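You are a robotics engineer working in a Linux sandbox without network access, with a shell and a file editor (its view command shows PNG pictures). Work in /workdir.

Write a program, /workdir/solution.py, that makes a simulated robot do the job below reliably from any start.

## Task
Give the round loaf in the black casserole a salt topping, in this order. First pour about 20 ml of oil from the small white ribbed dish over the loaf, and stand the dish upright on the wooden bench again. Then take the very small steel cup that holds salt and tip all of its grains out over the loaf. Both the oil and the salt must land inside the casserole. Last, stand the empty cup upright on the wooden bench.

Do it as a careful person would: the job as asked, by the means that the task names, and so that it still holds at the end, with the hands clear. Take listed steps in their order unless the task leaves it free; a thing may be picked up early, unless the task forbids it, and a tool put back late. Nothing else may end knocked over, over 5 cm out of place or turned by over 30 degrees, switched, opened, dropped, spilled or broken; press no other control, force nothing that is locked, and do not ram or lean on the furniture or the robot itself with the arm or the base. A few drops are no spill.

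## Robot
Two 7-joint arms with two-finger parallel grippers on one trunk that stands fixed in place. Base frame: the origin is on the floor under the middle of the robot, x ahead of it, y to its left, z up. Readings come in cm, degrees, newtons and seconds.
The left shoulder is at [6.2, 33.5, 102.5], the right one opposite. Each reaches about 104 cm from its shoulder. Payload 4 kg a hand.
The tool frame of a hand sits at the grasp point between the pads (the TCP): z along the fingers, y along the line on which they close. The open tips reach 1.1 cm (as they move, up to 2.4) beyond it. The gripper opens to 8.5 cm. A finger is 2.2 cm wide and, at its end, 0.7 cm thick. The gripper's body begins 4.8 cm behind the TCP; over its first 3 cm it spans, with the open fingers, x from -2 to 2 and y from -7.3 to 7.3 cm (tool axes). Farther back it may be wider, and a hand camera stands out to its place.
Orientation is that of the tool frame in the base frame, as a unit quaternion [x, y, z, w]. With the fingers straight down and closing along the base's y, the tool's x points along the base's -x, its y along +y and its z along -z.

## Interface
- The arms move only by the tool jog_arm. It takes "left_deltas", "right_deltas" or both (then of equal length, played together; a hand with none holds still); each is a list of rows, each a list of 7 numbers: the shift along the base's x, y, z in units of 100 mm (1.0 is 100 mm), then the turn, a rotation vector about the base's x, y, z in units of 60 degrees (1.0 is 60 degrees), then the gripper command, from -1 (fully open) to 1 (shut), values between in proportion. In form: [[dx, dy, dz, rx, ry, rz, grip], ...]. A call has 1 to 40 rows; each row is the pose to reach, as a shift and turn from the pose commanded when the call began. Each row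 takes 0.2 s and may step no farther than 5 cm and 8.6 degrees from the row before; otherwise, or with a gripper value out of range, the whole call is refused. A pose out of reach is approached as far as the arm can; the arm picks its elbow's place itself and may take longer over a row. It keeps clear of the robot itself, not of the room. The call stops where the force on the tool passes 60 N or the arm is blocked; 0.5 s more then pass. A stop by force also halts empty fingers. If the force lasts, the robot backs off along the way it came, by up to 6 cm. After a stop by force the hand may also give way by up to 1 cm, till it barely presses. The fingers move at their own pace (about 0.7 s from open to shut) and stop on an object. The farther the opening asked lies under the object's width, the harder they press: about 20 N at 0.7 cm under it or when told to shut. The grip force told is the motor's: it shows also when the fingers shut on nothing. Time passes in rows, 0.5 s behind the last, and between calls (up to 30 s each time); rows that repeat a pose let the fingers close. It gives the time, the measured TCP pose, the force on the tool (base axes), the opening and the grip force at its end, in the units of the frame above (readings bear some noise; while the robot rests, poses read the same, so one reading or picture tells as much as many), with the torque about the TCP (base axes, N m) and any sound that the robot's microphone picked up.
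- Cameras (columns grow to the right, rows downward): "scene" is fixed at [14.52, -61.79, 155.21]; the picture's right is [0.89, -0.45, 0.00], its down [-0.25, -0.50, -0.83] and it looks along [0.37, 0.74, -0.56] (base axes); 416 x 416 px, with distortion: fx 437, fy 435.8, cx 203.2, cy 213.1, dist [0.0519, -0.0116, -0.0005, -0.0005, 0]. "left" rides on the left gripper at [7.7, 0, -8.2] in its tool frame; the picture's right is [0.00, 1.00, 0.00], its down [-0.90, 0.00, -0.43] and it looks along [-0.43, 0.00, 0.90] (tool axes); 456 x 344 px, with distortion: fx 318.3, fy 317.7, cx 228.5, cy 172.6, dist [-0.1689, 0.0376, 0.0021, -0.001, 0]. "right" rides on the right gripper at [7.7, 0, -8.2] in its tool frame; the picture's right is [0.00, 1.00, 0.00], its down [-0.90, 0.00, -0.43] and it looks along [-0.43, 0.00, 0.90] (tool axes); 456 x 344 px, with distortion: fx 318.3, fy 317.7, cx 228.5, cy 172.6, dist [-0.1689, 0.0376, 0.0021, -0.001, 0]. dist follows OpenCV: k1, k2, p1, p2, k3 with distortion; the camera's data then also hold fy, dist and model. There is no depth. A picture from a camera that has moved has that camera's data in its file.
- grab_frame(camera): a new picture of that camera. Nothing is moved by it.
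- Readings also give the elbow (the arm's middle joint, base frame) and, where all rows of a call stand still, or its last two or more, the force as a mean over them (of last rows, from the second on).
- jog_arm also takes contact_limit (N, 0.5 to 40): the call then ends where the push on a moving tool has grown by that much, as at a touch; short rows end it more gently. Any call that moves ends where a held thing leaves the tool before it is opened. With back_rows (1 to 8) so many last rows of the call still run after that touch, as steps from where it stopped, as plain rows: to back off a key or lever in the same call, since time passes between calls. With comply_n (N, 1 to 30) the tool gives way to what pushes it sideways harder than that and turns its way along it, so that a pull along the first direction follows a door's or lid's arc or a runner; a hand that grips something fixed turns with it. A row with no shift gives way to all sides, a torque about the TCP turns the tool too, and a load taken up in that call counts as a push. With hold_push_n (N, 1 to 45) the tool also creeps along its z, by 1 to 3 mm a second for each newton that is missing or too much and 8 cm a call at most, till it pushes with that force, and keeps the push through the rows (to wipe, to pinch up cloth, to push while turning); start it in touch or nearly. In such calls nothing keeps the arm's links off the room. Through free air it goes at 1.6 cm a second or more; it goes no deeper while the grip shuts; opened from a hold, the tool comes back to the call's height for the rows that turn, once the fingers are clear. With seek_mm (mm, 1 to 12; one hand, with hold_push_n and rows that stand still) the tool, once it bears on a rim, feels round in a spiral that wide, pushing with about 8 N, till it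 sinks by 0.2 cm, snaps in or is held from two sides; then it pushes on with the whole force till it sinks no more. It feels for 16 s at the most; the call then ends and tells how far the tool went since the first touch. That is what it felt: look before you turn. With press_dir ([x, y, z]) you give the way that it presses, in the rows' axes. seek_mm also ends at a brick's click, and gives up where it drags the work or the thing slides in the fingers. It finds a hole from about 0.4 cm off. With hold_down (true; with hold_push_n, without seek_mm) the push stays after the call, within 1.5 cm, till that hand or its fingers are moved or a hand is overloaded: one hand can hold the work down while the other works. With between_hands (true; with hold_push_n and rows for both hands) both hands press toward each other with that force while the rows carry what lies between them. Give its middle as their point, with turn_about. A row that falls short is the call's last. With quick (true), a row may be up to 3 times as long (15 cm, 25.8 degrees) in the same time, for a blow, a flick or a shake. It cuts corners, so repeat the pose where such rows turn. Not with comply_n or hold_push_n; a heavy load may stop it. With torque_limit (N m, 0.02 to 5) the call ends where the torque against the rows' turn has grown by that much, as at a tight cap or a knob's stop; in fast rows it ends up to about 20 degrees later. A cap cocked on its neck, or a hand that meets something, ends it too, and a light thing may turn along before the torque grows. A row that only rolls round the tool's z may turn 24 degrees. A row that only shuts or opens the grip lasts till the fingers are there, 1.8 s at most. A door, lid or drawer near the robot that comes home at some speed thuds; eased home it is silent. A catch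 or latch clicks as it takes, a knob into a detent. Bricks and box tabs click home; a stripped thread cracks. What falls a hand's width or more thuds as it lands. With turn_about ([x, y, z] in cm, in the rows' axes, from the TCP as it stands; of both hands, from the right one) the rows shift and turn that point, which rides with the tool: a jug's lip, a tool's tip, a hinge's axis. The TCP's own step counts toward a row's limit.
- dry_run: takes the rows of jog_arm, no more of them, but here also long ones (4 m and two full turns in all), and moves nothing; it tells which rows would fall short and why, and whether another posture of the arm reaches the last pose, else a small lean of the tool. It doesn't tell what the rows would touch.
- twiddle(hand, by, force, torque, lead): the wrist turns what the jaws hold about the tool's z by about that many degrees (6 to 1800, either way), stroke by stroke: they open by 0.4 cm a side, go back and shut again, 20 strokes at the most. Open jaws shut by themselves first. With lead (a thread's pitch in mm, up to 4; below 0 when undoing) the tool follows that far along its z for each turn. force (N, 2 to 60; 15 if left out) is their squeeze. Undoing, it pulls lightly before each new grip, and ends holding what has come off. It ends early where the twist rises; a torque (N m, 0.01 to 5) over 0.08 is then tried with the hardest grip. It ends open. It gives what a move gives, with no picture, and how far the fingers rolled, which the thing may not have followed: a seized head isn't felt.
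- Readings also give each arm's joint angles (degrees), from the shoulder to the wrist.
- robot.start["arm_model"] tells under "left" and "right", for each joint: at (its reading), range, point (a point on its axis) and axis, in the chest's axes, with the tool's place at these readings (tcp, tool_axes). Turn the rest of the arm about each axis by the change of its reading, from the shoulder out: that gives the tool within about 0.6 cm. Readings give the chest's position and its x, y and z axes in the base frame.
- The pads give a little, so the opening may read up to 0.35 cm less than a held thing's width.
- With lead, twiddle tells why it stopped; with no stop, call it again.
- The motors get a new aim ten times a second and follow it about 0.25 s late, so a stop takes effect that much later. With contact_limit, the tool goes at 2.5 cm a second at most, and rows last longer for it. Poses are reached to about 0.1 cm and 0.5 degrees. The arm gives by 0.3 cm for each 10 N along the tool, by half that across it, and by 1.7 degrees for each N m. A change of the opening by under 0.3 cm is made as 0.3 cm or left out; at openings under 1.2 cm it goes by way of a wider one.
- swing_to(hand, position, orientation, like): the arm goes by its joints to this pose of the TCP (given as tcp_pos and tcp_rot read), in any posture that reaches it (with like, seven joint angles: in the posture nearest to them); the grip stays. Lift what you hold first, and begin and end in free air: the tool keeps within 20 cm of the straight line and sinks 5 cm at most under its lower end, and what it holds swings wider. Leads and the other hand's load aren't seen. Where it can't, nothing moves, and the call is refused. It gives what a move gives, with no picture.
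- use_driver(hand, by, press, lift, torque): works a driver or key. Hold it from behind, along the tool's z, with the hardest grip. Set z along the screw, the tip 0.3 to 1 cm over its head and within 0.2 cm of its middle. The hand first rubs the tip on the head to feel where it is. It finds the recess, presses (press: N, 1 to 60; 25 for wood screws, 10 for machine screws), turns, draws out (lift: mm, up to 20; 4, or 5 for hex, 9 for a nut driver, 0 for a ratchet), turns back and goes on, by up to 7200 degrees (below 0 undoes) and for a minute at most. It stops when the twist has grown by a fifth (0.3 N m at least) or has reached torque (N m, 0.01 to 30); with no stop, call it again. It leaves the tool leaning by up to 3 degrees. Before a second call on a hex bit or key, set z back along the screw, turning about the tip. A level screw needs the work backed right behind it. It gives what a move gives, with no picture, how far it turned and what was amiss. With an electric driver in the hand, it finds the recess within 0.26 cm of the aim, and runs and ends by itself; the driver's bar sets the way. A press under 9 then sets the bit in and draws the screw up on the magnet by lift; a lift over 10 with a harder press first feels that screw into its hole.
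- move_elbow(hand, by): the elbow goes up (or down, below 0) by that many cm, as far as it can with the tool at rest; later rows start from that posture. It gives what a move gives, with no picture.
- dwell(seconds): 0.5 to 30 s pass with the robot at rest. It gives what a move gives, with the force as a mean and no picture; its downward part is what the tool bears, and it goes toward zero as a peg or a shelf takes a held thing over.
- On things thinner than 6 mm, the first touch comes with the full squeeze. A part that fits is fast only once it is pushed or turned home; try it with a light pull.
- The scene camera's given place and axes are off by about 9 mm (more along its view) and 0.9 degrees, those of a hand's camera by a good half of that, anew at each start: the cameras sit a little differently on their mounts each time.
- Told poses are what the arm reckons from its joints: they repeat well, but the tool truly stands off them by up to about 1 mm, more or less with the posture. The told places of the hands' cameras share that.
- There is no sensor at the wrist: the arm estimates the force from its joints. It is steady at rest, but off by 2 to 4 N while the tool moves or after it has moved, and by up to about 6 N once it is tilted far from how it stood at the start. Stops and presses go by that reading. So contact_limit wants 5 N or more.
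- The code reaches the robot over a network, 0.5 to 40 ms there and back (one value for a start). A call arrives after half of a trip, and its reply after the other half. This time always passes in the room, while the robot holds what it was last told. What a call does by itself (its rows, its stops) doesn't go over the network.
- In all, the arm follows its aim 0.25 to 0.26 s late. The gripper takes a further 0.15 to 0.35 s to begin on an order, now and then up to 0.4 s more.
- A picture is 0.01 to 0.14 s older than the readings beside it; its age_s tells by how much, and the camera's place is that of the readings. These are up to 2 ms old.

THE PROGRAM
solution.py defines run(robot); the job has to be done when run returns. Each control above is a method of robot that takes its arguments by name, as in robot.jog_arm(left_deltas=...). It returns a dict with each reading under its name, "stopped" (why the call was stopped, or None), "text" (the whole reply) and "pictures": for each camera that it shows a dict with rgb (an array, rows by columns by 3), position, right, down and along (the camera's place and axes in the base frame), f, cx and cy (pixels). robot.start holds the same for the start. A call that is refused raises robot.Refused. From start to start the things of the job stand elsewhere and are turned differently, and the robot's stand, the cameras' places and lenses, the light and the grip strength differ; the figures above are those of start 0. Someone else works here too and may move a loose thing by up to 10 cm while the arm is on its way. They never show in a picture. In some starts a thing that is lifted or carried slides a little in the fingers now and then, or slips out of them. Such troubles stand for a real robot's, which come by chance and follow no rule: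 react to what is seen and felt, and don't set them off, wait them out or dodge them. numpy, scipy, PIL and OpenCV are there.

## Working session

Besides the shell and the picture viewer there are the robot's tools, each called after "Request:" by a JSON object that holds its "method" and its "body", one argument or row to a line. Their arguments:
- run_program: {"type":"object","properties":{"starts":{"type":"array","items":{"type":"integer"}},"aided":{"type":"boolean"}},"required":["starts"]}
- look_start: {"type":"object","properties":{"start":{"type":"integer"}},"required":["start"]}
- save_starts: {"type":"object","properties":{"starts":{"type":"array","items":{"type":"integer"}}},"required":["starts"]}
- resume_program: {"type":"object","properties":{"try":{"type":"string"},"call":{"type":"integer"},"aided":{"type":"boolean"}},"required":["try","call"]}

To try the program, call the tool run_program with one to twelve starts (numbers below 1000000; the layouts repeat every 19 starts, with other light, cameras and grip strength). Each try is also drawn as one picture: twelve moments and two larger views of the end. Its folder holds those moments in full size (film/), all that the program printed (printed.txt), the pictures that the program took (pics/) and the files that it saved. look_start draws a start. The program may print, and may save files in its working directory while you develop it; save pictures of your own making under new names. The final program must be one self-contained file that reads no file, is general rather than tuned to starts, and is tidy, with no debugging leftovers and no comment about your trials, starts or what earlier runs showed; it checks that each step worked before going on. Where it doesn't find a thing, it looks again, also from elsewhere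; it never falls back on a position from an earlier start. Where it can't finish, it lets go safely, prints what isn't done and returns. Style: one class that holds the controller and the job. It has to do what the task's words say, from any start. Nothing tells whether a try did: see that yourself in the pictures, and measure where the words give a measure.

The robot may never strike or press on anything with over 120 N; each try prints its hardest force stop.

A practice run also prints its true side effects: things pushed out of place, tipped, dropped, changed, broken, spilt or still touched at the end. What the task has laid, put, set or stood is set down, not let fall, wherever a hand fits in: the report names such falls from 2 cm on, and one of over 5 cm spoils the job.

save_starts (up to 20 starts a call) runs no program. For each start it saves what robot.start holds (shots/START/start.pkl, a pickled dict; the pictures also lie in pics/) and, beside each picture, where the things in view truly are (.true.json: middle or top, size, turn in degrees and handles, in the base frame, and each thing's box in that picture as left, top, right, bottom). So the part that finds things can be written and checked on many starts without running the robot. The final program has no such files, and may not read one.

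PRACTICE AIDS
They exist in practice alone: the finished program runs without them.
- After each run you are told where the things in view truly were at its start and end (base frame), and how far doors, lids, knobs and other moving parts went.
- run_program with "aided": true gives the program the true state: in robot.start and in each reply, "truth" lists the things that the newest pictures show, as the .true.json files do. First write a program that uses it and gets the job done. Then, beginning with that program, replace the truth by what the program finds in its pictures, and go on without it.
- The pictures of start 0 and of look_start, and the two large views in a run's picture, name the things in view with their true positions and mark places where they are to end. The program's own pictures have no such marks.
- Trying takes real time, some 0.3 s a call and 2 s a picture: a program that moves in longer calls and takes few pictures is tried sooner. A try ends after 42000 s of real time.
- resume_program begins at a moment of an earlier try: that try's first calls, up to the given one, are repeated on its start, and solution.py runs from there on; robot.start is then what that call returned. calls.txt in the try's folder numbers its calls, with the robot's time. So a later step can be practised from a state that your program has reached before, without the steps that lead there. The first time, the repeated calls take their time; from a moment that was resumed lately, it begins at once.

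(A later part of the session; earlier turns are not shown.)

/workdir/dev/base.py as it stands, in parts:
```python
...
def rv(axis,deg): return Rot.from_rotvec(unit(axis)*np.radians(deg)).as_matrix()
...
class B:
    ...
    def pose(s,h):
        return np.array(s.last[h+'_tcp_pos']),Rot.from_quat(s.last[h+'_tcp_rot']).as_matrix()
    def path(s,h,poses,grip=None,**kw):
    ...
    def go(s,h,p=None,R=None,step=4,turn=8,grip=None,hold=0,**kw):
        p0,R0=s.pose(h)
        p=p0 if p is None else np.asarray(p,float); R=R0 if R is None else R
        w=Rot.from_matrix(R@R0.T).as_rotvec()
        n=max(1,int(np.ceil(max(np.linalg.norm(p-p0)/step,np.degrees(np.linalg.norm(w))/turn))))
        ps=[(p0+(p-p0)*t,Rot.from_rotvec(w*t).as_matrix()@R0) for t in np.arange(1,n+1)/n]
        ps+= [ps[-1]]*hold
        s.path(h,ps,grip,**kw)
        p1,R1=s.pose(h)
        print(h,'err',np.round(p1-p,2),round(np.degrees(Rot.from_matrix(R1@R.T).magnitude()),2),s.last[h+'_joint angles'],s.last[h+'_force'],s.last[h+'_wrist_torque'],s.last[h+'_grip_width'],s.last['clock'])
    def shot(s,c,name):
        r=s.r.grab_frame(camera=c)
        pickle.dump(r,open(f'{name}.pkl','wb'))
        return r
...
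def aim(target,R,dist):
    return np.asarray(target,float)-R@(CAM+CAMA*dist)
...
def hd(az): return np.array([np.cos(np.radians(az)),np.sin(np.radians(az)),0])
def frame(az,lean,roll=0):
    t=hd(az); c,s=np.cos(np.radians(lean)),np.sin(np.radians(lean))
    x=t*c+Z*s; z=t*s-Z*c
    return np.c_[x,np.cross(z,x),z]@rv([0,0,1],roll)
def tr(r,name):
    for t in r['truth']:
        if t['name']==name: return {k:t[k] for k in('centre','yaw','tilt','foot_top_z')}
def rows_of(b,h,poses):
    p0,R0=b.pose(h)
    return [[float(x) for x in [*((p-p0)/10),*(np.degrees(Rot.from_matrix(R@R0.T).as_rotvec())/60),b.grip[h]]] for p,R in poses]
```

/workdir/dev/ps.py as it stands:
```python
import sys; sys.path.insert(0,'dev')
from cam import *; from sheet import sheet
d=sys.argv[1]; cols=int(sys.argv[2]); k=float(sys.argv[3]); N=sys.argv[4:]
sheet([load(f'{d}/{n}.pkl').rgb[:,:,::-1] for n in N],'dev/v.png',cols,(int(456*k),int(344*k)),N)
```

View /workdir/dev/v.png

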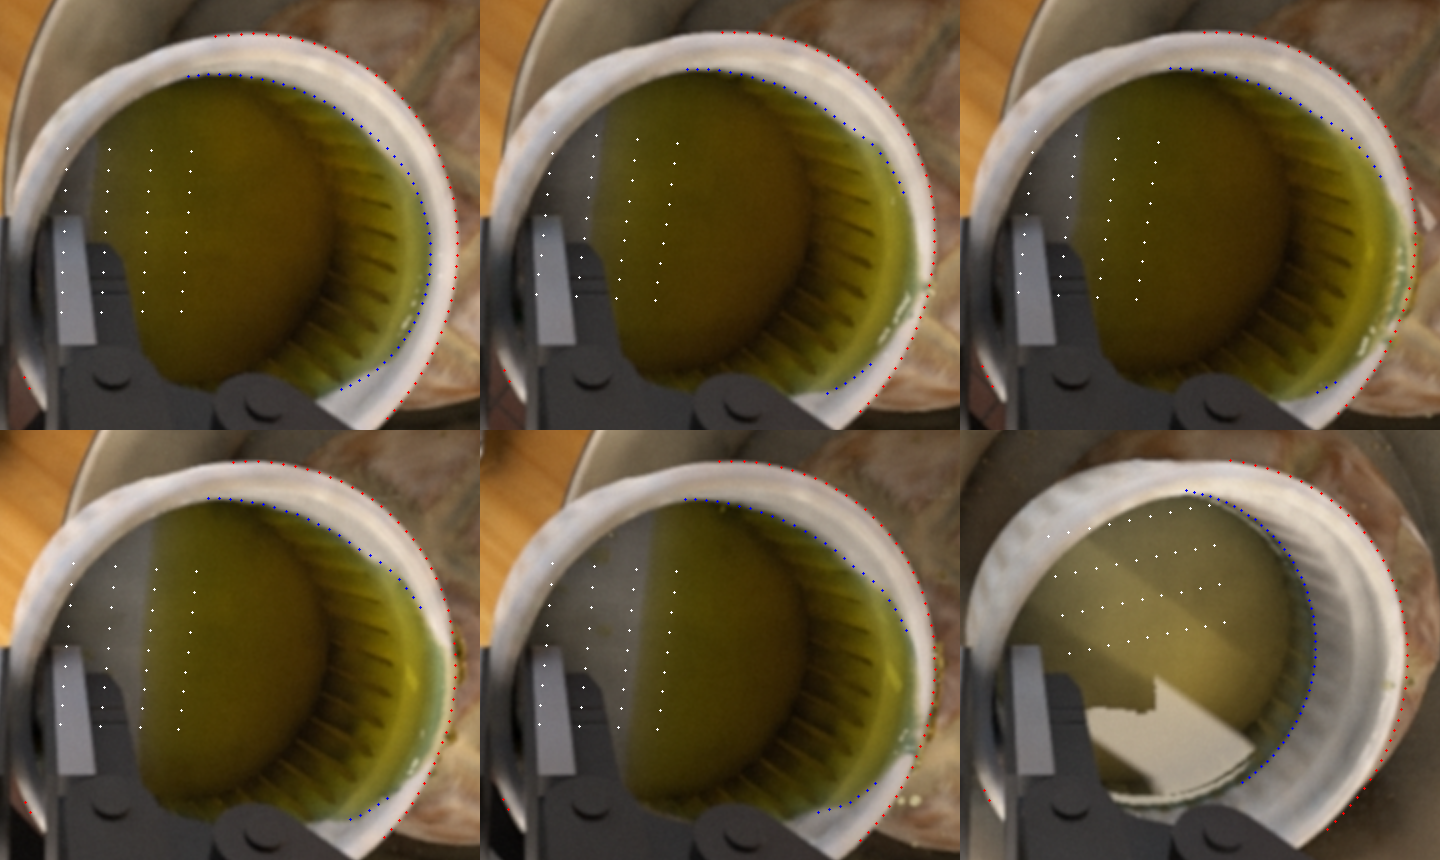

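```bash
cd /workdir; cat > dev/e4.py <<'E'
def run(robot):
    b=B(robot); import builtins
    T=lambda r,n:tr(r,n)
    b.go('right',[45,-22,115],frame(90,0)); b.go('right',[45,-22,112],frame(10,20))
    for be in (0,12,20,28):
        t=T(b.shot('right','x'),'oil dish') or T(b.shot('scene','x'),'oil dish'); dish=np.array(t['centre'])+[0,0,2.3]; az=10
        R=frame(az,be); c=hd(az+90)
        g=dish-4.2*c+[0,0,-1.8]-R@[-1.1,0,2.4]; g-= hd(az)*((g+R@[0,0,1.6]-dish)@hd(az))
        b.go('right',g+[0,0,5],R,grip=0.3,hold=2)
        b.go('right',g,R,step=1,contact_limit=8)
        b.go('right',grip=1,hold=3); print('BETA',be,b.last['right_grip_force'],T(b.shot('right',f'b{be}_0'),'oil dish'))
        def rel(r):
            t=T(r,'oil dish'); p,Q=b.pose('right'); print('   *',t['tilt'],t['yaw'],np.round((np.array(t['centre'])-p)@Q,2),b.last['clock'],b.last['right_grip_width'])
        b.go('right',g+[0,0,8],R,step=1.5); rel(b.last); rel(b.shot('right',f'b{be}_1'))
        lip=dish+4.2*c+[0,0,8]; off=g+[0,0,8]-lip; ax=np.cross(Z,c)
        for k in range(4):
            for a0,a1 in((0,15),(15,0)):
                b.path('right',[(lip+rv(ax,a)@off,rv(ax,a)@R) for a in np.linspace(a0,a1,6)[1:]])
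            b.path('right',[(lip+off+[0,0,h],R) for h in (1.5,3,4.5,6,4.5,3,1.5,0)])
            robot.dwell(seconds=6); rel(b.shot('right',f'b{be}_{k+2}'))
        b.go('right',g+[0,0,1.5],R,step=1.5); b.go('right',g,R,step=.5,contact_limit=8); b.go('right',grip=0.3,hold=3)
        b.go('right',g+[0,0,12],R)
E
cat dev/base.py dev/e4.py | sed "s/        print(h,'err'/        if np.linalg.norm(p1-p)>.3: print(h,'err'/" > solution.py
```

```text
(no output)
```

Request:
{"method": "run_program", "body": {
  "starts": [0,8],
  "aided": true
}}

```text
start 0: the program ran to its end; ended at 248 s after 126 calls; force stops 0; side effects: none; picture: runs/005_start0/film.png
truly, at the start (base frame, cm): oil dish middle [51.4, -25.1, 89.3], turned -65.0 degrees; casserole middle [57.0, 2.0, 92.6], turned 0.0 degrees; steel measuring cup middle [49.9, 26.3, 88.5], turned -107.0 degrees; jar lid middle [50.4, 37.0, 102.7], turned -90.0 degrees; cream mug middle [61.0, 35.4, 102.5], turned 100.0 degrees; wide starter jar middle [50.4, 37.0, 95.2], turned -90.0 degrees; sourdough loaf middle [56.9, 2.0, 91.0]; small ribbed bowl lid middle [63.6, 31.9, 96.9], turned -90.0 degrees
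truly, at the end (base frame, cm): oil dish middle [51.8, -25.8, 89.3], turned -64.0 degrees; casserole middle [57.0, 2.0, 92.6], turned 0.0 degrees; steel measuring cup middle [49.9, 26.3, 88.5], turned -107.0 degrees; recipe sign middle [76.6, -37.7, 104.0], turned -90.0 degrees; salt jar middle [56.7, -52.0, 91.1], turned -90.0 degrees; jar lid middle [50.4, 37.0, 102.7], turned -90.0 degrees; sourdough loaf middle [56.9, 2.0, 91.0]; cream mug middle [61.0, 35.4, 102.5], turned 100.0 degrees; wide starter jar middle [50.4, 37.0, 95.2], turned -90.0 degrees; process poster board middle [79.7, -4.4, 123.0], turned -90.0 degrees; small ribbed bowl lid middle [63.6, 31.9, 96.9], turned -90.0 degrees
BETA 0 19.8 {'centre': [51.4, -25.2, 89.4], 'yaw': -64.0, 'tilt': 1, 'foot_top_z': [87.0, 91.7]}
   * 5 -63.0 [-0.07 -4.01  3.27] 13.7 0.61
   * 5 -63.0 [-0.07 -4.01  3.27] 13.7 0.61
   * 10 -67.0 [ 0.03 -3.66  4.73] 18.9 0.56
   * 10 -67.0 [ 0.   -3.7   4.77] 30.6 0.56
   * 10 -67.0 [-0.06 -3.7   4.83] 42.3 0.56
   * 10 -67.0 [-0.05 -3.67  4.84] 54.1 0.56
STOP stopped in row 4 (right hand): the force on the tool changed by as much as was asked; the commanded pose now lies on the row's line, as far along as the tool got
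right err [0.01 0.01 1.31] 0.12 [15.6, 27.1, 16.5, 93.3, -8.6, 60.8, 13.4] [0.6, -0.2, 0.4] [0.19, 0.02, -0.18] 0.56 63.4
BETA 12 19.3 {'centre': [51.5, -25.3, 89.3], 'yaw': -68.0, 'tilt': 0, 'foot_top_z': [87.0, 91.6]}
   * 2 -67.0 [-0.28 -4.01  3.23] 73.7 0.61
   * 2 -67.0 [-0.28 -4.01  3.23] 73.7 0.61
   * 2 -67.0 [-0.32 -4.05  3.15] 79.0 0.61
   * 6 -67.0 [-0.16 -3.97  3.38] 92.3 0.56
   * 5 -67.0 [-0.2  -4.    3.36] 104.0 0.56
   * 5 -67.0 [-0.26 -3.99  3.37] 115.7 0.56
STOP stopped in row 3 (right hand): the force on the tool changed by as much as was asked; the commanded pose now lies on the row's line, as far along as the tool got
right err [-0.   -0.09  0.75] 0.33 [15.4, 20.0, 15.9, 106.9, -10.6, 42.6, 15.8] [0.9, -0.6, -2.7] [0.14, 0.24, -0.15] 0.56 125.0
BETA 20 19.6 {'centre': [51.8, -25.6, 89.3], 'yaw': -69.0, 'tilt': 0, 'foot_top_z': [87.0, 91.6]}
   * 6 -68.0 [-0.62 -3.93  3.51] 135.3 0.67
   * 6 -68.0 [-0.62 -3.93  3.51] 135.3 0.67
   * 9 -69.0 [-0.5  -3.88  3.72] 140.4 0.61
   * 10 -69.0 [-0.41 -3.91  3.84] 152.0 0.61
   * 11 -68.0 [-0.41 -3.93  4.15] 163.6 0.56
   * 12 -68.0 [-0.36 -3.9   4.14] 175.4 0.56
STOP stopped in row 4 (right hand): the force on the tool changed by as much as was asked; the commanded pose now lies on the row's line, as far along as the tool got
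right err [ 0.03 -0.09  1.22] 0.39 [14.3, 16.0, 15.4, 114.4, -15.0, 31.3, 21.8] [0.9, -2.3, -1.2] [0.27, 0.24, 0.04] 0.51 184.7
BETA 28 20.0 {'centre': [51.7, -25.7, 89.3], 'yaw': -63.0, 'tilt': 0, 'foot_top_z': [87.0, 91.6]}
   * 3 -63.0 [-0.98 -3.94  3.23] 195.3 0.72
   * 3 -63.0 [-0.98 -3.94  3.23] 195.3 0.72
   * 3 -63.0 [-0.97 -3.96  3.19] 200.5 0.72
   * 3 -63.0 [-1.03 -3.96  3.2 ] 212.1 0.72
   * 3 -63.0 [-0.9  -4.    3.16] 223.7 0.67
   * 3 -63.0 [-1.01 -4.04  3.23] 235.3 0.67

start 8: the program ran to its end; ended at 251 s after 126 calls; force stops 0; side effects: none; picture: runs/005_start8/film.png
truly, at the start (base frame, cm): oil dish middle [47.8, -18.9, 89.3], turned -61.0 degrees; casserole middle [57.0, 7.0, 92.6], turned 0.0 degrees; steel measuring cup middle [43.2, 30.5, 88.5], turned 85.0 degrees; jar lid middle [50.4, 42.0, 102.7], turned -90.0 degrees; sourdough loaf middle [56.9, 7.0, 91.0]; cream mug middle [61.0, 40.4, 102.5], turned 100.0 degrees; wide starter jar middle [50.4, 42.0, 95.2], turned -90.0 degrees; small ribbed bowl lid middle [63.6, 36.9, 96.9], turned -90.0 degrees
truly, at the end (base frame, cm): oil dish middle [47.4, -19.4, 89.3], turned -55.0 degrees; casserole middle [57.0, 7.0, 92.6], turned 0.0 degrees; steel measuring cup middle [43.2, 30.5, 88.5], turned 85.0 degrees; salt jar lid middle [56.7, -47.0, 94.7], turned -90.0 degrees; recipe sign middle [76.6, -32.7, 104.0], turned -90.0 degrees; salt jar middle [56.7, -47.0, 91.1], turned -90.0 degrees; sourdough loaf middle [56.9, 7.0, 91.0]; jar lid middle [50.4, 42.0, 102.7], turned -90.0 degrees; cream mug middle [61.0, 40.4, 102.5], turned 100.0 degrees; wide starter jar middle [50.4, 42.0, 95.2], turned -90.0 degrees; small ribbed bowl lid middle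 [63.6, 36.9, 96.9], turned -90.0 degrees; process poster board middle [79.7, 0.6, 123.0], turned -90.0 degrees
BETA 0 24.3 {'centre': [47.8, -19.0, 89.4], 'yaw': -60.0, 'tilt': 1, 'foot_top_z': [87.0, 91.7]}
   * 4 -60.0 [-0.12 -3.93  3.24] 13.6 0.65
   * 4 -60.0 [-0.12 -3.93  3.24] 13.6 0.65
   * 4 -60.0 [-0.09 -4.01  3.25] 18.8 0.65
   * 4 -61.0 [-0.13 -4.05  3.25] 30.6 0.65
   * 4 -61.0 [-0.13 -3.98  3.21] 42.3 0.65
   * 4 -60.0 [-0.14 -3.95  3.19] 54.2 0.65
STOP stopped in row 4 (right hand): the force on the tool changed by as much as was asked; the commanded pose now lies on the row's line, as far along as the tool got
right err [ 0.06 -0.    0.39] 0.7 [24.0, 24.6, 16.3, 99.4, -8.9, 57.1, 5.8] [0.3, 0.1, -0.3] [-0.11, 0.0, -0.01] 0.65 64.0
BETA 12 24.8 {'centre': [47.7, -19.3, 89.3], 'yaw': -60.0, 'tilt': 1, 'foot_top_z': [87.0, 91.7]}
   * 3 -59.0 [-0.42 -4.02  3.16] 74.9 0.67
   * 3 -59.0 [-0.42 -4.02  3.16] 74.9 0.67
   * 3 -58.0 [-0.42 -4.    3.23] 80.1 0.67
   * 3 -58.0 [-0.41 -4.02  3.14] 91.9 0.67
   * 3 -59.0 [-0.39 -4.01  3.24] 103.8 0.67
   * 3 -58.0 [-0.44 -4.05  3.21] 115.6 0.67
BETA 20 24.7 {'centre': [47.5, -19.5, 89.3], 'yaw': -58.0, 'tilt': 0, 'foot_top_z': [87.0, 91.6]}
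   * 3 -57.0 [-0.71 -3.94  3.32] 135.9 0.72
   * 3 -57.0 [-0.71 -3.94  3.32] 135.9 0.72
   * 3 -57.0 [-0.63 -3.98  3.3 ] 141.2 0.72
   * 3 -57.0 [-0.69 -3.99  3.29] 153.0 0.72
   * 3 -57.0 [-0.68 -3.99  3.31] 164.7 0.72
   * 3 -56.0 [-0.66 -3.98  3.38] 176.5 0.72
BETA 28 25.0 {'centre': [47.4, -19.5, 89.3], 'yaw': -56.0, 'tilt': 0, 'foot_top_z': [87.0, 91.6]}
   * 3 -55.0 [-0.99 -3.98  3.22] 197.4 0.77
   * 3 -55.0 [-0.99 -3.98  3.22] 197.4 0.77
   * 3 -55.0 [-1.01 -4.02  3.26] 202.7 0.77
   * 3 -55.0 [-1.02 -3.97  3.2 ] 214.5 0.77
   * 3 -55.0 [-0.92 -3.93  3.25] 226.4 0.77
   * 3 -55.0 [-1.02 -4.04  3.23] 238.2 0.77
```

```bash
cd /workdir; cat > dev/e5.py <<'E'
def run(robot):
    b=B(robot); N='steel measuring cup'
    find=lambda n:[np.array(t['centre']) for t in robot.start['truth'] if t['name']==n][0]
    cup=find(N)+[0,0,1.6]; pot=find('casserole')
    b.go('right',[33,-30,123])
    b.go('left',[38,24,120],frame(270,0)); b.go('left',aim(cup,frame(0,25),32),frame(0,25),hold=1); b.shot('left','top')
    ok=[]
    for al in (55,45,35,25):
        line=''
        for az in (-40,-20,0,20,40,60):
            R=frame(az,al); g=cup-[0,0,.4]; azp=-20; o=np.r_[pot[:2],108]
            seq=[(g+[0,0,18],R),(g-R[:,2]*6+[0,0,2],R),(g,R),(g+[0,0,17],R),(o,frame(azp,al))]+[(o,frame(azp,al,r)) for r in(45,90,135,170)]+[(o,frame(azp,135-al,170))]
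            r=robot.dry_run(left_deltas=rows_of(b,'left',seq)); f=r.get('left hand would fall short')
            line+=f' | {az}: '+(f[:48] if f else 'ok')
            if not f: ok.append((al,az))
        print(al,line)
    print(r['text'])
    al,az=(45,20) if (45,20) in ok else ok[0]
    R=frame(az,al); g=cup-[0,0,.4]
    b.go('left',g+[0,0,18],R); b.go('left',g-R[:,2]*6+[0,0,2],R,grip=-.65,hold=1); b.shot('left','c0')
    b.go('left',g,R,step=1,contact_limit=8,hold=1); b.shot('left','c1')
    b.go('left',grip=1,hold=1); print(b.last['left_grip_force'],tr(b.shot('left','c2'),N))
    b.go('left',g+[0,0,17],R,step=2); print(tr(b.shot('left','c3'),N))
    o=np.r_[pot[:2],107]; b.go('left',o,frame(azp,al),step=2); b.shot('left','c4')
    for k,(la,ro) in enumerate(((al,60),(al,120),(al,170),(105-al,170),(120-al,170),(135-al,170))):
        b.go('left',o+[0,0,max(0,k-4)*2],frame(azp,la,ro),turn=5); print(tr(b.shot('left',f'p{k}'),N)); 
        if k>1: b.shot('scene',f's{k}')
    b.go('left',o,frame(azp,al,170)); b.go('left',o,frame(azp,al,85)); b.go('left',o,frame(azp,al)); print(tr(b.shot('left','e0'),N))
    b.go('left',aim(pot,frame(-20,25),27),frame(-20,25),hold=1); b.shot('left','e1')
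    b.go('left',g+[0,0,17],R); b.go('left',g+[0,0,1.5],R); b.go('left',g-[0,0,.3],R,step=.5,contact_limit=6); b.shot('left','e2'); b.go('left',grip=-.65,hold=2)
    b.go('left',g-R[:,2]*6+[0,0,2],R); b.shot('left','e3');  b.go('left',g+[0,0,22],R)
E
cat dev/base.py dev/e5.py > solution.py
```

```text
(no output)
```

Request:
{"method": "run_program", "body": {
  "starts": [0],
  "aided": true
}}

```text
start 0: the program ran to its end; ended at 57 s after 69 calls; force stops 0; side effects: lid cup was dropped, not set down; picture: runs/006_start0/film.png
truly, at the start (base frame, cm): oil dish middle [51.4, -25.1, 89.3], turned -65.0 degrees; casserole middle [57.0, 2.0, 92.6], turned 0.0 degrees; steel measuring cup middle [49.9, 26.3, 88.5], turned -107.0 degrees; jar lid middle [50.4, 37.0, 102.7], turned -90.0 degrees; cream mug middle [61.0, 35.4, 102.5], turned 100.0 degrees; wide starter jar middle [50.4, 37.0, 95.2], turned -90.0 degrees; sourdough loaf middle [56.9, 2.0, 91.0]; small ribbed bowl lid middle [63.6, 31.9, 96.9], turned -90.0 degrees
truly, at the end (base frame, cm): oil dish middle [51.4, -25.1, 89.3], turned -65.0 degrees; casserole middle [57.0, 2.0, 92.6], turned 0.0 degrees; steel measuring cup middle [49.0, 29.0, 88.5], turned -123.0 degrees; small ribbed bowl lid middle [63.6, 31.9, 96.9], turned -90.0 degrees; wide starter jar middle [50.4, 37.0, 95.2], turned -90.0 degrees; small ribbed bowl middle [63.6, 31.9, 92.2], turned -90.0 degrees; sourdough loaf middle [56.9, 2.0, 91.0]; large flour tub lid middle [89.0, 37.1, 108.3], turned -96.0 degrees; salt jar lid middle [56.7, -52.0, 94.7], turned -90.0 degrees; large flour tub middle [89.0, 37.1, 97.7], turned -96.0 degrees; process poster board middle [79.7, -4.4, 123.0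], turned -90.0 degrees
 -0.19, -0.17] 0.0 28.5
{'centre': [51.0, 27.6, 88.5], 'yaw': -107.0, 'tilt': 0, 'foot_top_z': [87.0, 90.1]}
left err [-0.08 -0.05  0.  ] 0.35 [-5.5, 25.3, -60.6, 101.3, 70.0, 40.8, 98.8] [1.1, 0.7, -2.1] [-0.04, -0.23, -0.23] 0.0 31.0
{'centre': [51.0, 27.6, 88.5], 'yaw': -107.0, 'tilt': 0, 'foot_top_z': [87.0, 90.1]}
left err [ 0.04  0.08 -0.04] 0.26 [-0.9, 22.7, -53.4, 116.3, 111.7, 38.1, 55.4] [1.1, -0.9, -1.9] [0.01, -0.22, 0.05] 0.0 32.3
{'centre': [51.0, 27.6, 88.5], 'yaw': -107.0, 'tilt': 0, 'foot_top_z': [87.0, 90.1]}
left err [ 0.06 -0.02  0.08] 0.47 [1.5, 31.6, -54.8, 127.0, 140.0, 62.1, 32.5] [-0.5, -0.2, -2.1] [-0.26, -0.32, -0.13] 0.0 33.6
{'centre': [51.0, 27.6, 88.5], 'yaw': -107.0, 'tilt': 0, 'foot_top_z': [87.0, 90.1]}
left err [-0.03  0.04 -0.07] 0.26 [8.0, 40.9, -48.7, 132.4, 155.4, 87.6, 23.7] [-0.5, 0.1, -4.1] [-0.24, -0.48, 0.02] 0.0 34.9
{'centre': [51.0, 27.6, 88.5], 'yaw': -107.0, 'tilt': 0, 'foot_top_z': [87.0, 90.1]}
left err [ 0.03 -0.03  0.06] 0.4 [-11.4, 35.2, -77.8, 100.7, 81.1, 54.6, 94.3] [-0.6, 1.9, -2.1] [-0.31, -0.28, -0.23] 0.0 37.1
left err [ 0.02 -0.04  0.  ] 0.1 [-9.6, 30.5, -70.4, 101.1, 76.6, 47.8, 10.9] [0.8, -0.5, -1.3] [0.11, -0.13, -0.09] 0.0 39.8
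left err [-0.02  0.02  0.01] 0.12 [-4.9, 24.9, -59.5, 101.3, 69.4, 40.4, -70.5] [0.3, 1.1, -3.4] [-0.22, -0.24, -0.2] 0.0 42.6
{'centre': [51.0, 27.6, 88.5], 'yaw': -107.0, 'tilt': 0, 'foot_top_z': [87.0, 90.1]}
left err [ 0.01 -0.03 -0.01] 0.28 [-4.9, 31.9, -68.8, 81.3, 47.6, 68.4, -46.6] [-1.5, -1.0, -1.2] [-0.14, -0.29, -0.07] 0.0 43.9
left err [ 0.03 -0.02 -0.08] 0.49 [-24.0, 3.6, -57.0, 118.4, 58.0, 45.2, -90.0] [-2.4, 0.0, -4.4] [0.05, -0.51, -0.17] 0.0 46.4
left err [-0.08  0.05  0.07] 0.12 [-5.9, 29.1, -48.7, 134.8, 100.1, 56.5, -140.2] [0.3, -0.5, -0.3] [0.06, -0.07, 0.0] 0.0 48.5
STOP stopped in row 4 (left hand): the force on the tool changed by as much as was asked; the commanded pose now lies on the row's line, as far along as the tool got
left err [ 0.1  -0.01  0.7 ] 0.27 [-4.5, 31.7, -47.6, 135.5, 103.1, 58.4, -143.6] [-1.6, 1.1, 0.0] [-0.2, -0.38, -0.28] 0.0 50.1
left err [-0.12  0.08 -0.03] 0.26 [-4.6, 31.5, -47.7, 135.5, 102.6, 58.1, -143.3] [-1.8, -0.2, -1.5] [-0.15, -0.51, -0.17] 7.04 53.4
left err [ 0.02 -0.02 -0.12] 0.08 [-6.0, 17.8, -53.8, 134.8, 85.4, 53.6, -131.8] [-2.2, 1.2, -0.6] [-0.11, -0.22, -0.31] 7.04 55.0
left err [ 0.01 -0.08  0.08] 0.08 [-27.9, -3.1, -55.2, 111.8, 43.0, 45.5, -72.3] [-0.6, 0.9, -2.3] [-0.02, -0.32, -0.26] 7.04 56.6
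```

```bash
cd /workdir; head -20 runs/006_start0/printed.txt | cut -c1-330; python3 dev/ps.py runs/006_start0 4 0.7 top c0 c1 c2 c3 c4 e2 e3
```

```text
right err [0.04 0.07 0.03] 0.11 [15.3, -4.0, 8.1, 76.3, 0.6, 107.6, 172.9] [1.2, -0.9, 0.2] [0.12, 0.45, -0.2] 8.51 2.3
left err [-0.01  0.02  0.02] 0.23 [18.1, 3.4, 3.0, 74.7, -0.2, 102.0, 74.6] [-0.2, -2.1, -1.0] [0.28, -0.21, -0.19] 8.51 5.2
left err [-0.06 -0.02 -0.06] 0.24 [13.4, -3.7, -0.2, 103.1, 7.0, 56.4, -16.2] [-0.8, 0.5, -1.5] [-0.23, -0.11, -0.21] 8.51 8.3
55  | -40: row 9, 10 (row 9: joint 1 at its end (1 is at th | -20: row 2, 3, 4 (row 2: joint 4 at its end (1 is at  | 0: row 2, 3, 4, 10 (row 2: joint 4 at its end (1 is | 20: ok | 40: ok | 60: ok
45  | -40: ok | -20: ok | 0: ok | 20: ok | 40: ok | 60: ok
35  | -40: ok | -20: ok | 0: ok | 20: ok | 40: ok | 60: ok
25  | -40: ok | -20: ok | 0: ok | 20: ok | 40: ok | 60: ok
every row is in reach
left err [-0.01  0.01 -0.04] 0.28 [16.1, -0.2, -14.5, 118.5, 52.8, 42.8, -84.6] [-0.4, 0.6, -3.5] [-0.1, -0.44, -0.06] 8.51 10.1
left err [0.03 0.03 0.07] 0.19 [23.3, 10.7, -17.3, 135.5, 82.3, 41.0, -128.9] [-1.6, 0.7, -3.1] [0.0, -0.6, -0.1] 7.04 11.7
left err [ 0.01 -0.08  0.01] 0.49 [20.1, 24.2, -14.3, 135.9, 104.5, 41.1, -149.0] [-2.5, 1.4, -2.6] [-0.2, -0.57, -0.26] 7.04 15.4
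left err [ 0.02  0.   -0.02] 0.43 [20.0, 24.4, -14.4, 136.3, 105.6, 41.4, -150.2] [-2.3, 0.4, -2.0] [-0.09, -0.55, -0.01] 5.25 17.4
20.1 {'centre': [49.9, 26.2, 88.5], 'yaw': -107.0, 'tilt': 0, 'foot_top_z': [87.0, 90.1]}
STOP stopped in row 6 (left hand): the held thing left the tool; the commanded pose is now the measured one
left err [-0.07  0.   -6.54] 0.4 [17.3, 7.5, -15.3, 127.4, 71.9, 37.9, -109.1] [-0.7, 1.1, -4.1] [-0.06, -0.57, -0.18] 3.12 19.0
{'centre': [51.0, 27.6, 88.5], 'yaw': -107.0, 'tilt': 0, 'foot_top_z': [87.0, 90.1]}
left err [ 0.04 -0.02 -0.03] 0.18 [15.3, 16.8, -28.6, 102.1, 51.8, 28.1, -58.9] [-2.2, 0.0, -3.6] [-0.08, -0.59, 0.07] 0.0 22.3
left err [-0.11  0.04  0.  ] 0.19 [5.9, 19.2, -41.8, 101.9, 59.2, 32.2, -4.5] [-1.0, 0.0, -1.8] [-0.2, -0.19, -0.11] 0.0 25.3
{'centre': [51.0, 27.6, 88.5], 'yaw': -107.0, 'tilt': 0, 'foot_top_z': [87.0, 90.1]}
left err [ 0.05 -0.03  0.02] 0.36 [-0.5, 22.4, -52.0, 100.9, 64.6, 37.1, 52.7] [-1.2, 0.6, -1.8] [0.09, -0.19, -0.17] 0.0 28.5
```

View /workdir/dev/v.png

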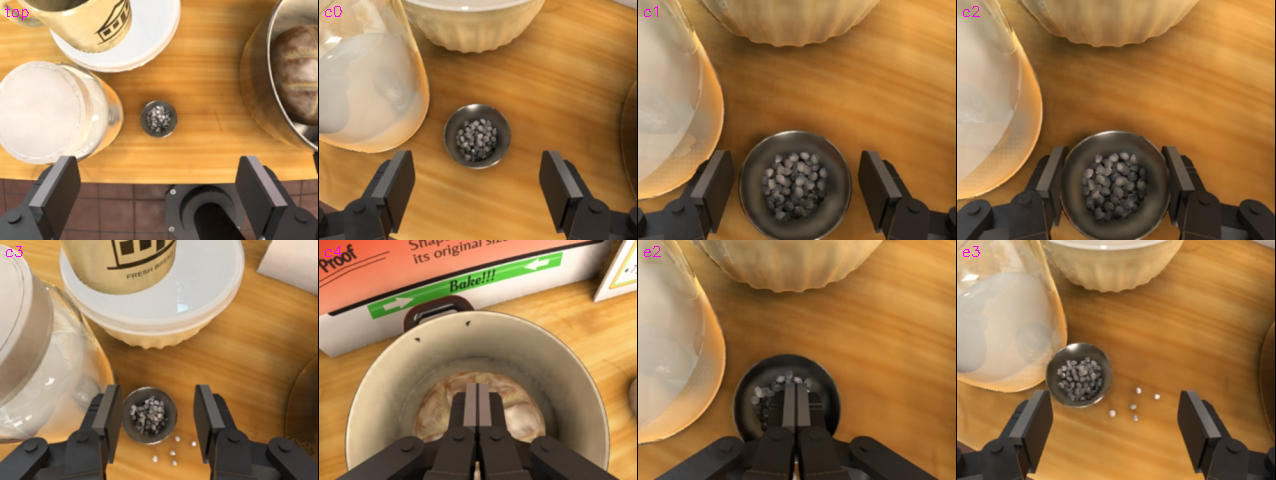

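```bash
cd /workdir; cat > dev/e6.py <<'E'
def run(robot):
    b=B(robot); N='steel measuring cup'
    find=lambda n:[np.array(t['centre']) for t in robot.start['truth'] if t['name']==n][0]
    cup=find(N)+[0,0,1.6]; pot=find('casserole')
    b.go('left',[38,24,120],frame(270,0)); b.go('left',aim(cup,frame(0,25),32),frame(0,25),hold=1); b.shot('left','top')
    al,az=45,(20 if cup[0]>48 else 45)
    R=frame(az,al); g=cup-[0,0,.4]
    b.go('left',g+[0,0,18],R); b.go('left',g-R[:,2]*6+[0,0,2],R,grip=-.65,hold=1)
    b.go('left',g,R,step=1,contact_limit=8,hold=1)
    def rel(r):
        t=tr(r,N); p,Q=b.pose('left'); print('   *',round(p[2],1),t['tilt'],t['yaw'],np.round((np.array(t['centre'])-p),2),b.last['clock'],b.last['left_grip_width'],b.last['left_grip_force'])
    b.go('left',grip=1,hold=1); rel(b.shot('left','c2'))
    for h in (1,2,3,4,6,8,11,14):
        b.go('left',g+[0,0,h],R,step=.7); rel(b.last)
        if b.last['stopped']: break
    b.shot('left','c3')
    if b.last['left_grip_width']>5:
        for k in range(2):
            b.path('left',[(g+[0,0,14+h],R) for h in (2,4,6,4,2,0)]); rel(b.last)
        b.go('left',g+[0,0,1],R,step=1.5); b.go('left',g,R,step=.5,contact_limit=6)
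    b.go('left',grip=-.65,hold=1); b.go('left',g+[0,0,14],R)
E
cat dev/base.py dev/e6.py | sed "s/        print(h,'err'/        if np.linalg.norm(p1-p)>.3: print(h,'err'/" > solution.py
```

```text
(no output)
```

Request:
{"method": "run_program", "body": {
  "starts": [0,8,19],
  "aided": true
}}

```text
start 0: the program ran to its end; ended at 34 s after 23 calls; force stops 0; side effects: none; picture: runs/007_start0/film.png
truly, at the start (base frame, cm): oil dish middle [51.4, -25.1, 89.3], turned -65.0 degrees; casserole middle [57.0, 2.0, 92.6], turned 0.0 degrees; steel measuring cup middle [49.9, 26.3, 88.5], turned -107.0 degrees; jar lid middle [50.4, 37.0, 102.7], turned -90.0 degrees; cream mug middle [61.0, 35.4, 102.5], turned 100.0 degrees; wide starter jar middle [50.4, 37.0, 95.2], turned -90.0 degrees; sourdough loaf middle [56.9, 2.0, 91.0]; small ribbed bowl lid middle [63.6, 31.9, 96.9], turned -90.0 degrees
truly, at the end (base frame, cm): oil dish middle [51.4, -25.1, 89.3], turned -65.0 degrees; casserole middle [57.0, 2.0, 92.6], turned 0.0 degrees; steel measuring cup middle [49.9, 26.3, 88.5], turned -108.0 degrees; jar lid middle [50.4, 37.0, 102.7], turned -90.0 degrees; cream mug middle [61.0, 35.4, 102.5], turned 100.0 degrees; wide starter jar middle [50.4, 37.0, 95.2], turned -90.0 degrees; small ribbed bowl lid middle [63.6, 31.9, 96.9], turned -90.0 degrees; small ribbed bowl middle [63.6, 31.9, 92.2], turned -90.0 degrees; sourdough loaf middle [56.9, 2.0, 91.0]; large flour tub lid middle [89.0, 37.1, 108.3], turned -96.0 degrees; large flour tub middle [89.0, 37.1, 97.7], turned -96.0 degrees
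   * 89.7 0 -108.0 [ 0.04  0.07 -1.17] 15.3 5.25 19.4
   * 90.7 1 -108.0 [ 0.02  0.   -1.11] 16.2 5.25 19.5
   * 91.7 1 -108.0 [ 0.05 -0.01 -1.14] 17.1 5.25 20.1
   * 92.7 1 -108.0 [ 0.05  0.05 -1.06] 18.0 5.25 19.9
   * 93.7 1 -108.0 [ 0.05 -0.02 -1.1 ] 18.9 5.25 20.2
   * 95.8 1 -108.0 [ 0.1   0.04 -1.07] 20.0 5.25 19.9
   * 97.7 1 -108.0 [ 0.04  0.   -1.16] 21.1 5.25 19.9
   * 100.7 1 -108.0 [ 0.    0.05 -1.1 ] 22.6 5.25 20.3
   * 103.7 1 -108.0 [ 0.09  0.02 -1.16] 24.1 5.25 19.3
   * 103.7 1 -107.0 [ 0.07  0.01 -1.1 ] 26.0 5.25 19.7
   * 103.7 1 -108.0 [ 0.03  0.04 -1.09] 27.8 5.25 20.5

start 8: the program ran to its end; ended at 34 s after 23 calls; force stops 0; side effects: none; picture: runs/007_start8/film.png
truly, at the start (base frame, cm): oil dish middle [47.8, -18.9, 89.3], turned -61.0 degrees; casserole middle [57.0, 7.0, 92.6], turned 0.0 degrees; steel measuring cup middle [43.2, 30.5, 88.5], turned 85.0 degrees; jar lid middle [50.4, 42.0, 102.7], turned -90.0 degrees; sourdough loaf middle [56.9, 7.0, 91.0]; cream mug middle [61.0, 40.4, 102.5], turned 100.0 degrees; wide starter jar middle [50.4, 42.0, 95.2], turned -90.0 degrees; small ribbed bowl lid middle [63.6, 36.9, 96.9], turned -90.0 degrees
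truly, at the end (base frame, cm): oil dish middle [47.8, -18.9, 89.3], turned -61.0 degrees; casserole middle [57.0, 7.0, 92.6], turned 0.0 degrees; steel measuring cup middle [43.2, 30.6, 88.5], turned 85.0 degrees; jar lid middle [50.4, 42.0, 102.7], turned -90.0 degrees; wide starter jar middle [50.4, 42.0, 95.2], turned -90.0 degrees; cream mug middle [61.0, 40.4, 102.5], turned 100.0 degrees; small ribbed bowl lid middle [63.6, 36.9, 96.9], turned -90.0 degrees; small ribbed bowl middle [63.6, 36.9, 92.2], turned -90.0 degrees; sourdough loaf middle [56.9, 7.0, 91.0]
   * 89.7 0 85.0 [ 0.03  0.07 -1.2 ] 15.7 5.35 25.0
   * 90.7 1 85.0 [ 0.03  0.06 -1.22] 16.6 5.35 24.7
   * 91.7 0 84.0 [ 0.04  0.04 -1.18] 17.6 5.35 25.1
   * 92.7 1 85.0 [ 0.02  0.01 -1.2 ] 18.5 5.35 25.0
   * 93.7 1 85.0 [ 0.08  0.11 -1.22] 19.4 5.35 25.0
   * 95.7 1 85.0 [ 0.05  0.07 -1.18] 20.6 5.35 24.9
   * 97.7 0 85.0 [ 0.05  0.05 -1.12] 21.7 5.35 24.9
   * 100.8 1 85.0 [ 0.11  0.05 -1.15] 23.2 5.35 24.9
   * 103.6 0 85.0 [ 0.07  0.06 -1.14] 24.7 5.35 24.6
   * 103.7 0 85.0 [ 0.    0.06 -1.22] 26.5 5.35 24.7
   * 103.7 0 85.0 [ 0.05  0.09 -1.18] 28.2 5.35 24.8

start 19: the program ran to its end; ended at 35 s after 23 calls; force stops 0; side effects: none; picture: runs/007_start19/film.png
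truly, at the start (base frame, cm): oil dish middle [51.4, -25.1, 89.3], turned -65.0 degrees; casserole middle [57.0, 2.0, 92.6], turned 0.0 degrees; timber bench top [63.0, -60.0, 87.0], turned -90.0 degrees; steel measuring cup middle [49.9, 26.3, 88.5], turned -107.0 degrees; jar lid middle [50.4, 37.0, 102.7], turned -90.0 degrees; cream mug middle [61.0, 35.4, 102.5], turned 100.0 degrees; wide starter jar middle [50.4, 37.0, 95.2], turned -90.0 degrees; sourdough loaf middle [56.9, 2.0, 91.0]; small ribbed bowl lid middle [63.6, 31.9, 96.9], turned -90.0 degrees; process poster board middle [79.7, -4.4, 123.0], turned -90.0 degrees
truly, at the end (base frame, cm): oil dish middle [51.4, -25.1, 89.3], turned -65.0 degrees; casserole middle [57.0, 2.0, 92.6], turned 0.0 degrees; timber bench top [63.0, -60.0, 87.0], turned -90.0 degrees; steel measuring cup middle [50.0, 26.3, 88.5], turned -108.0 degrees; jar lid middle [50.4, 37.0, 102.7], turned -90.0 degrees; cream mug middle [61.0, 35.4, 102.5], turned 100.0 degrees; wide starter jar middle [50.4, 37.0, 95.2], turned -90.0 degrees; small ribbed bowl lid middle [63.6, 31.9, 96.9], turned -90.0 degrees; small ribbed bowl middle [63.6, 31.9, 92.2], turned -90.0 degrees; sourdough loaf middle [56.9, 2.0, 91.0]; large flour tub lid middle [89.0, 37.1, 108.3], turned -96.0 degrees; large flour tub middle [89.0, 37.1, 97.7], turned -96.0 degrees; process poster board middle [79.7, -4.4, 123.0], turned -90.0 degrees
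   * 89.7 0 -108.0 [ 0.03  0.04 -1.19] 15.3 5.24 37.8
   * 90.8 1 -108.0 [ 0.09  0.04 -1.16] 16.3 5.24 38.0
   * 91.7 0 -108.0 [ 0.    0.04 -1.21] 17.2 5.24 37.7
   * 92.7 0 -108.0 [ 0.09  0.01 -1.17] 18.2 5.24 37.8
   * 93.7 0 -108.0 [ 0.09  0.01 -1.09] 19.1 5.24 37.9
   * 95.7 0 -108.0 [ 0.05 -0.01 -1.17] 20.3 5.24 37.6
   * 97.8 1 -108.0 [ 0.01  0.01 -1.18] 21.4 5.24 37.8
   * 100.6 0 -107.0 [ 0.06  0.06 -1.14] 22.9 5.24 38.3
   * 103.8 0 -108.0 [ 0.08  0.   -1.15] 24.5 5.24 37.9
   * 103.6 1 -108.0 [ 0.04 -0.04 -1.2 ] 26.3 5.24 38.1
   * 103.6 0 -108.0 [ 0.06 -0.01 -1.14] 28.0 5.24 38.0
```

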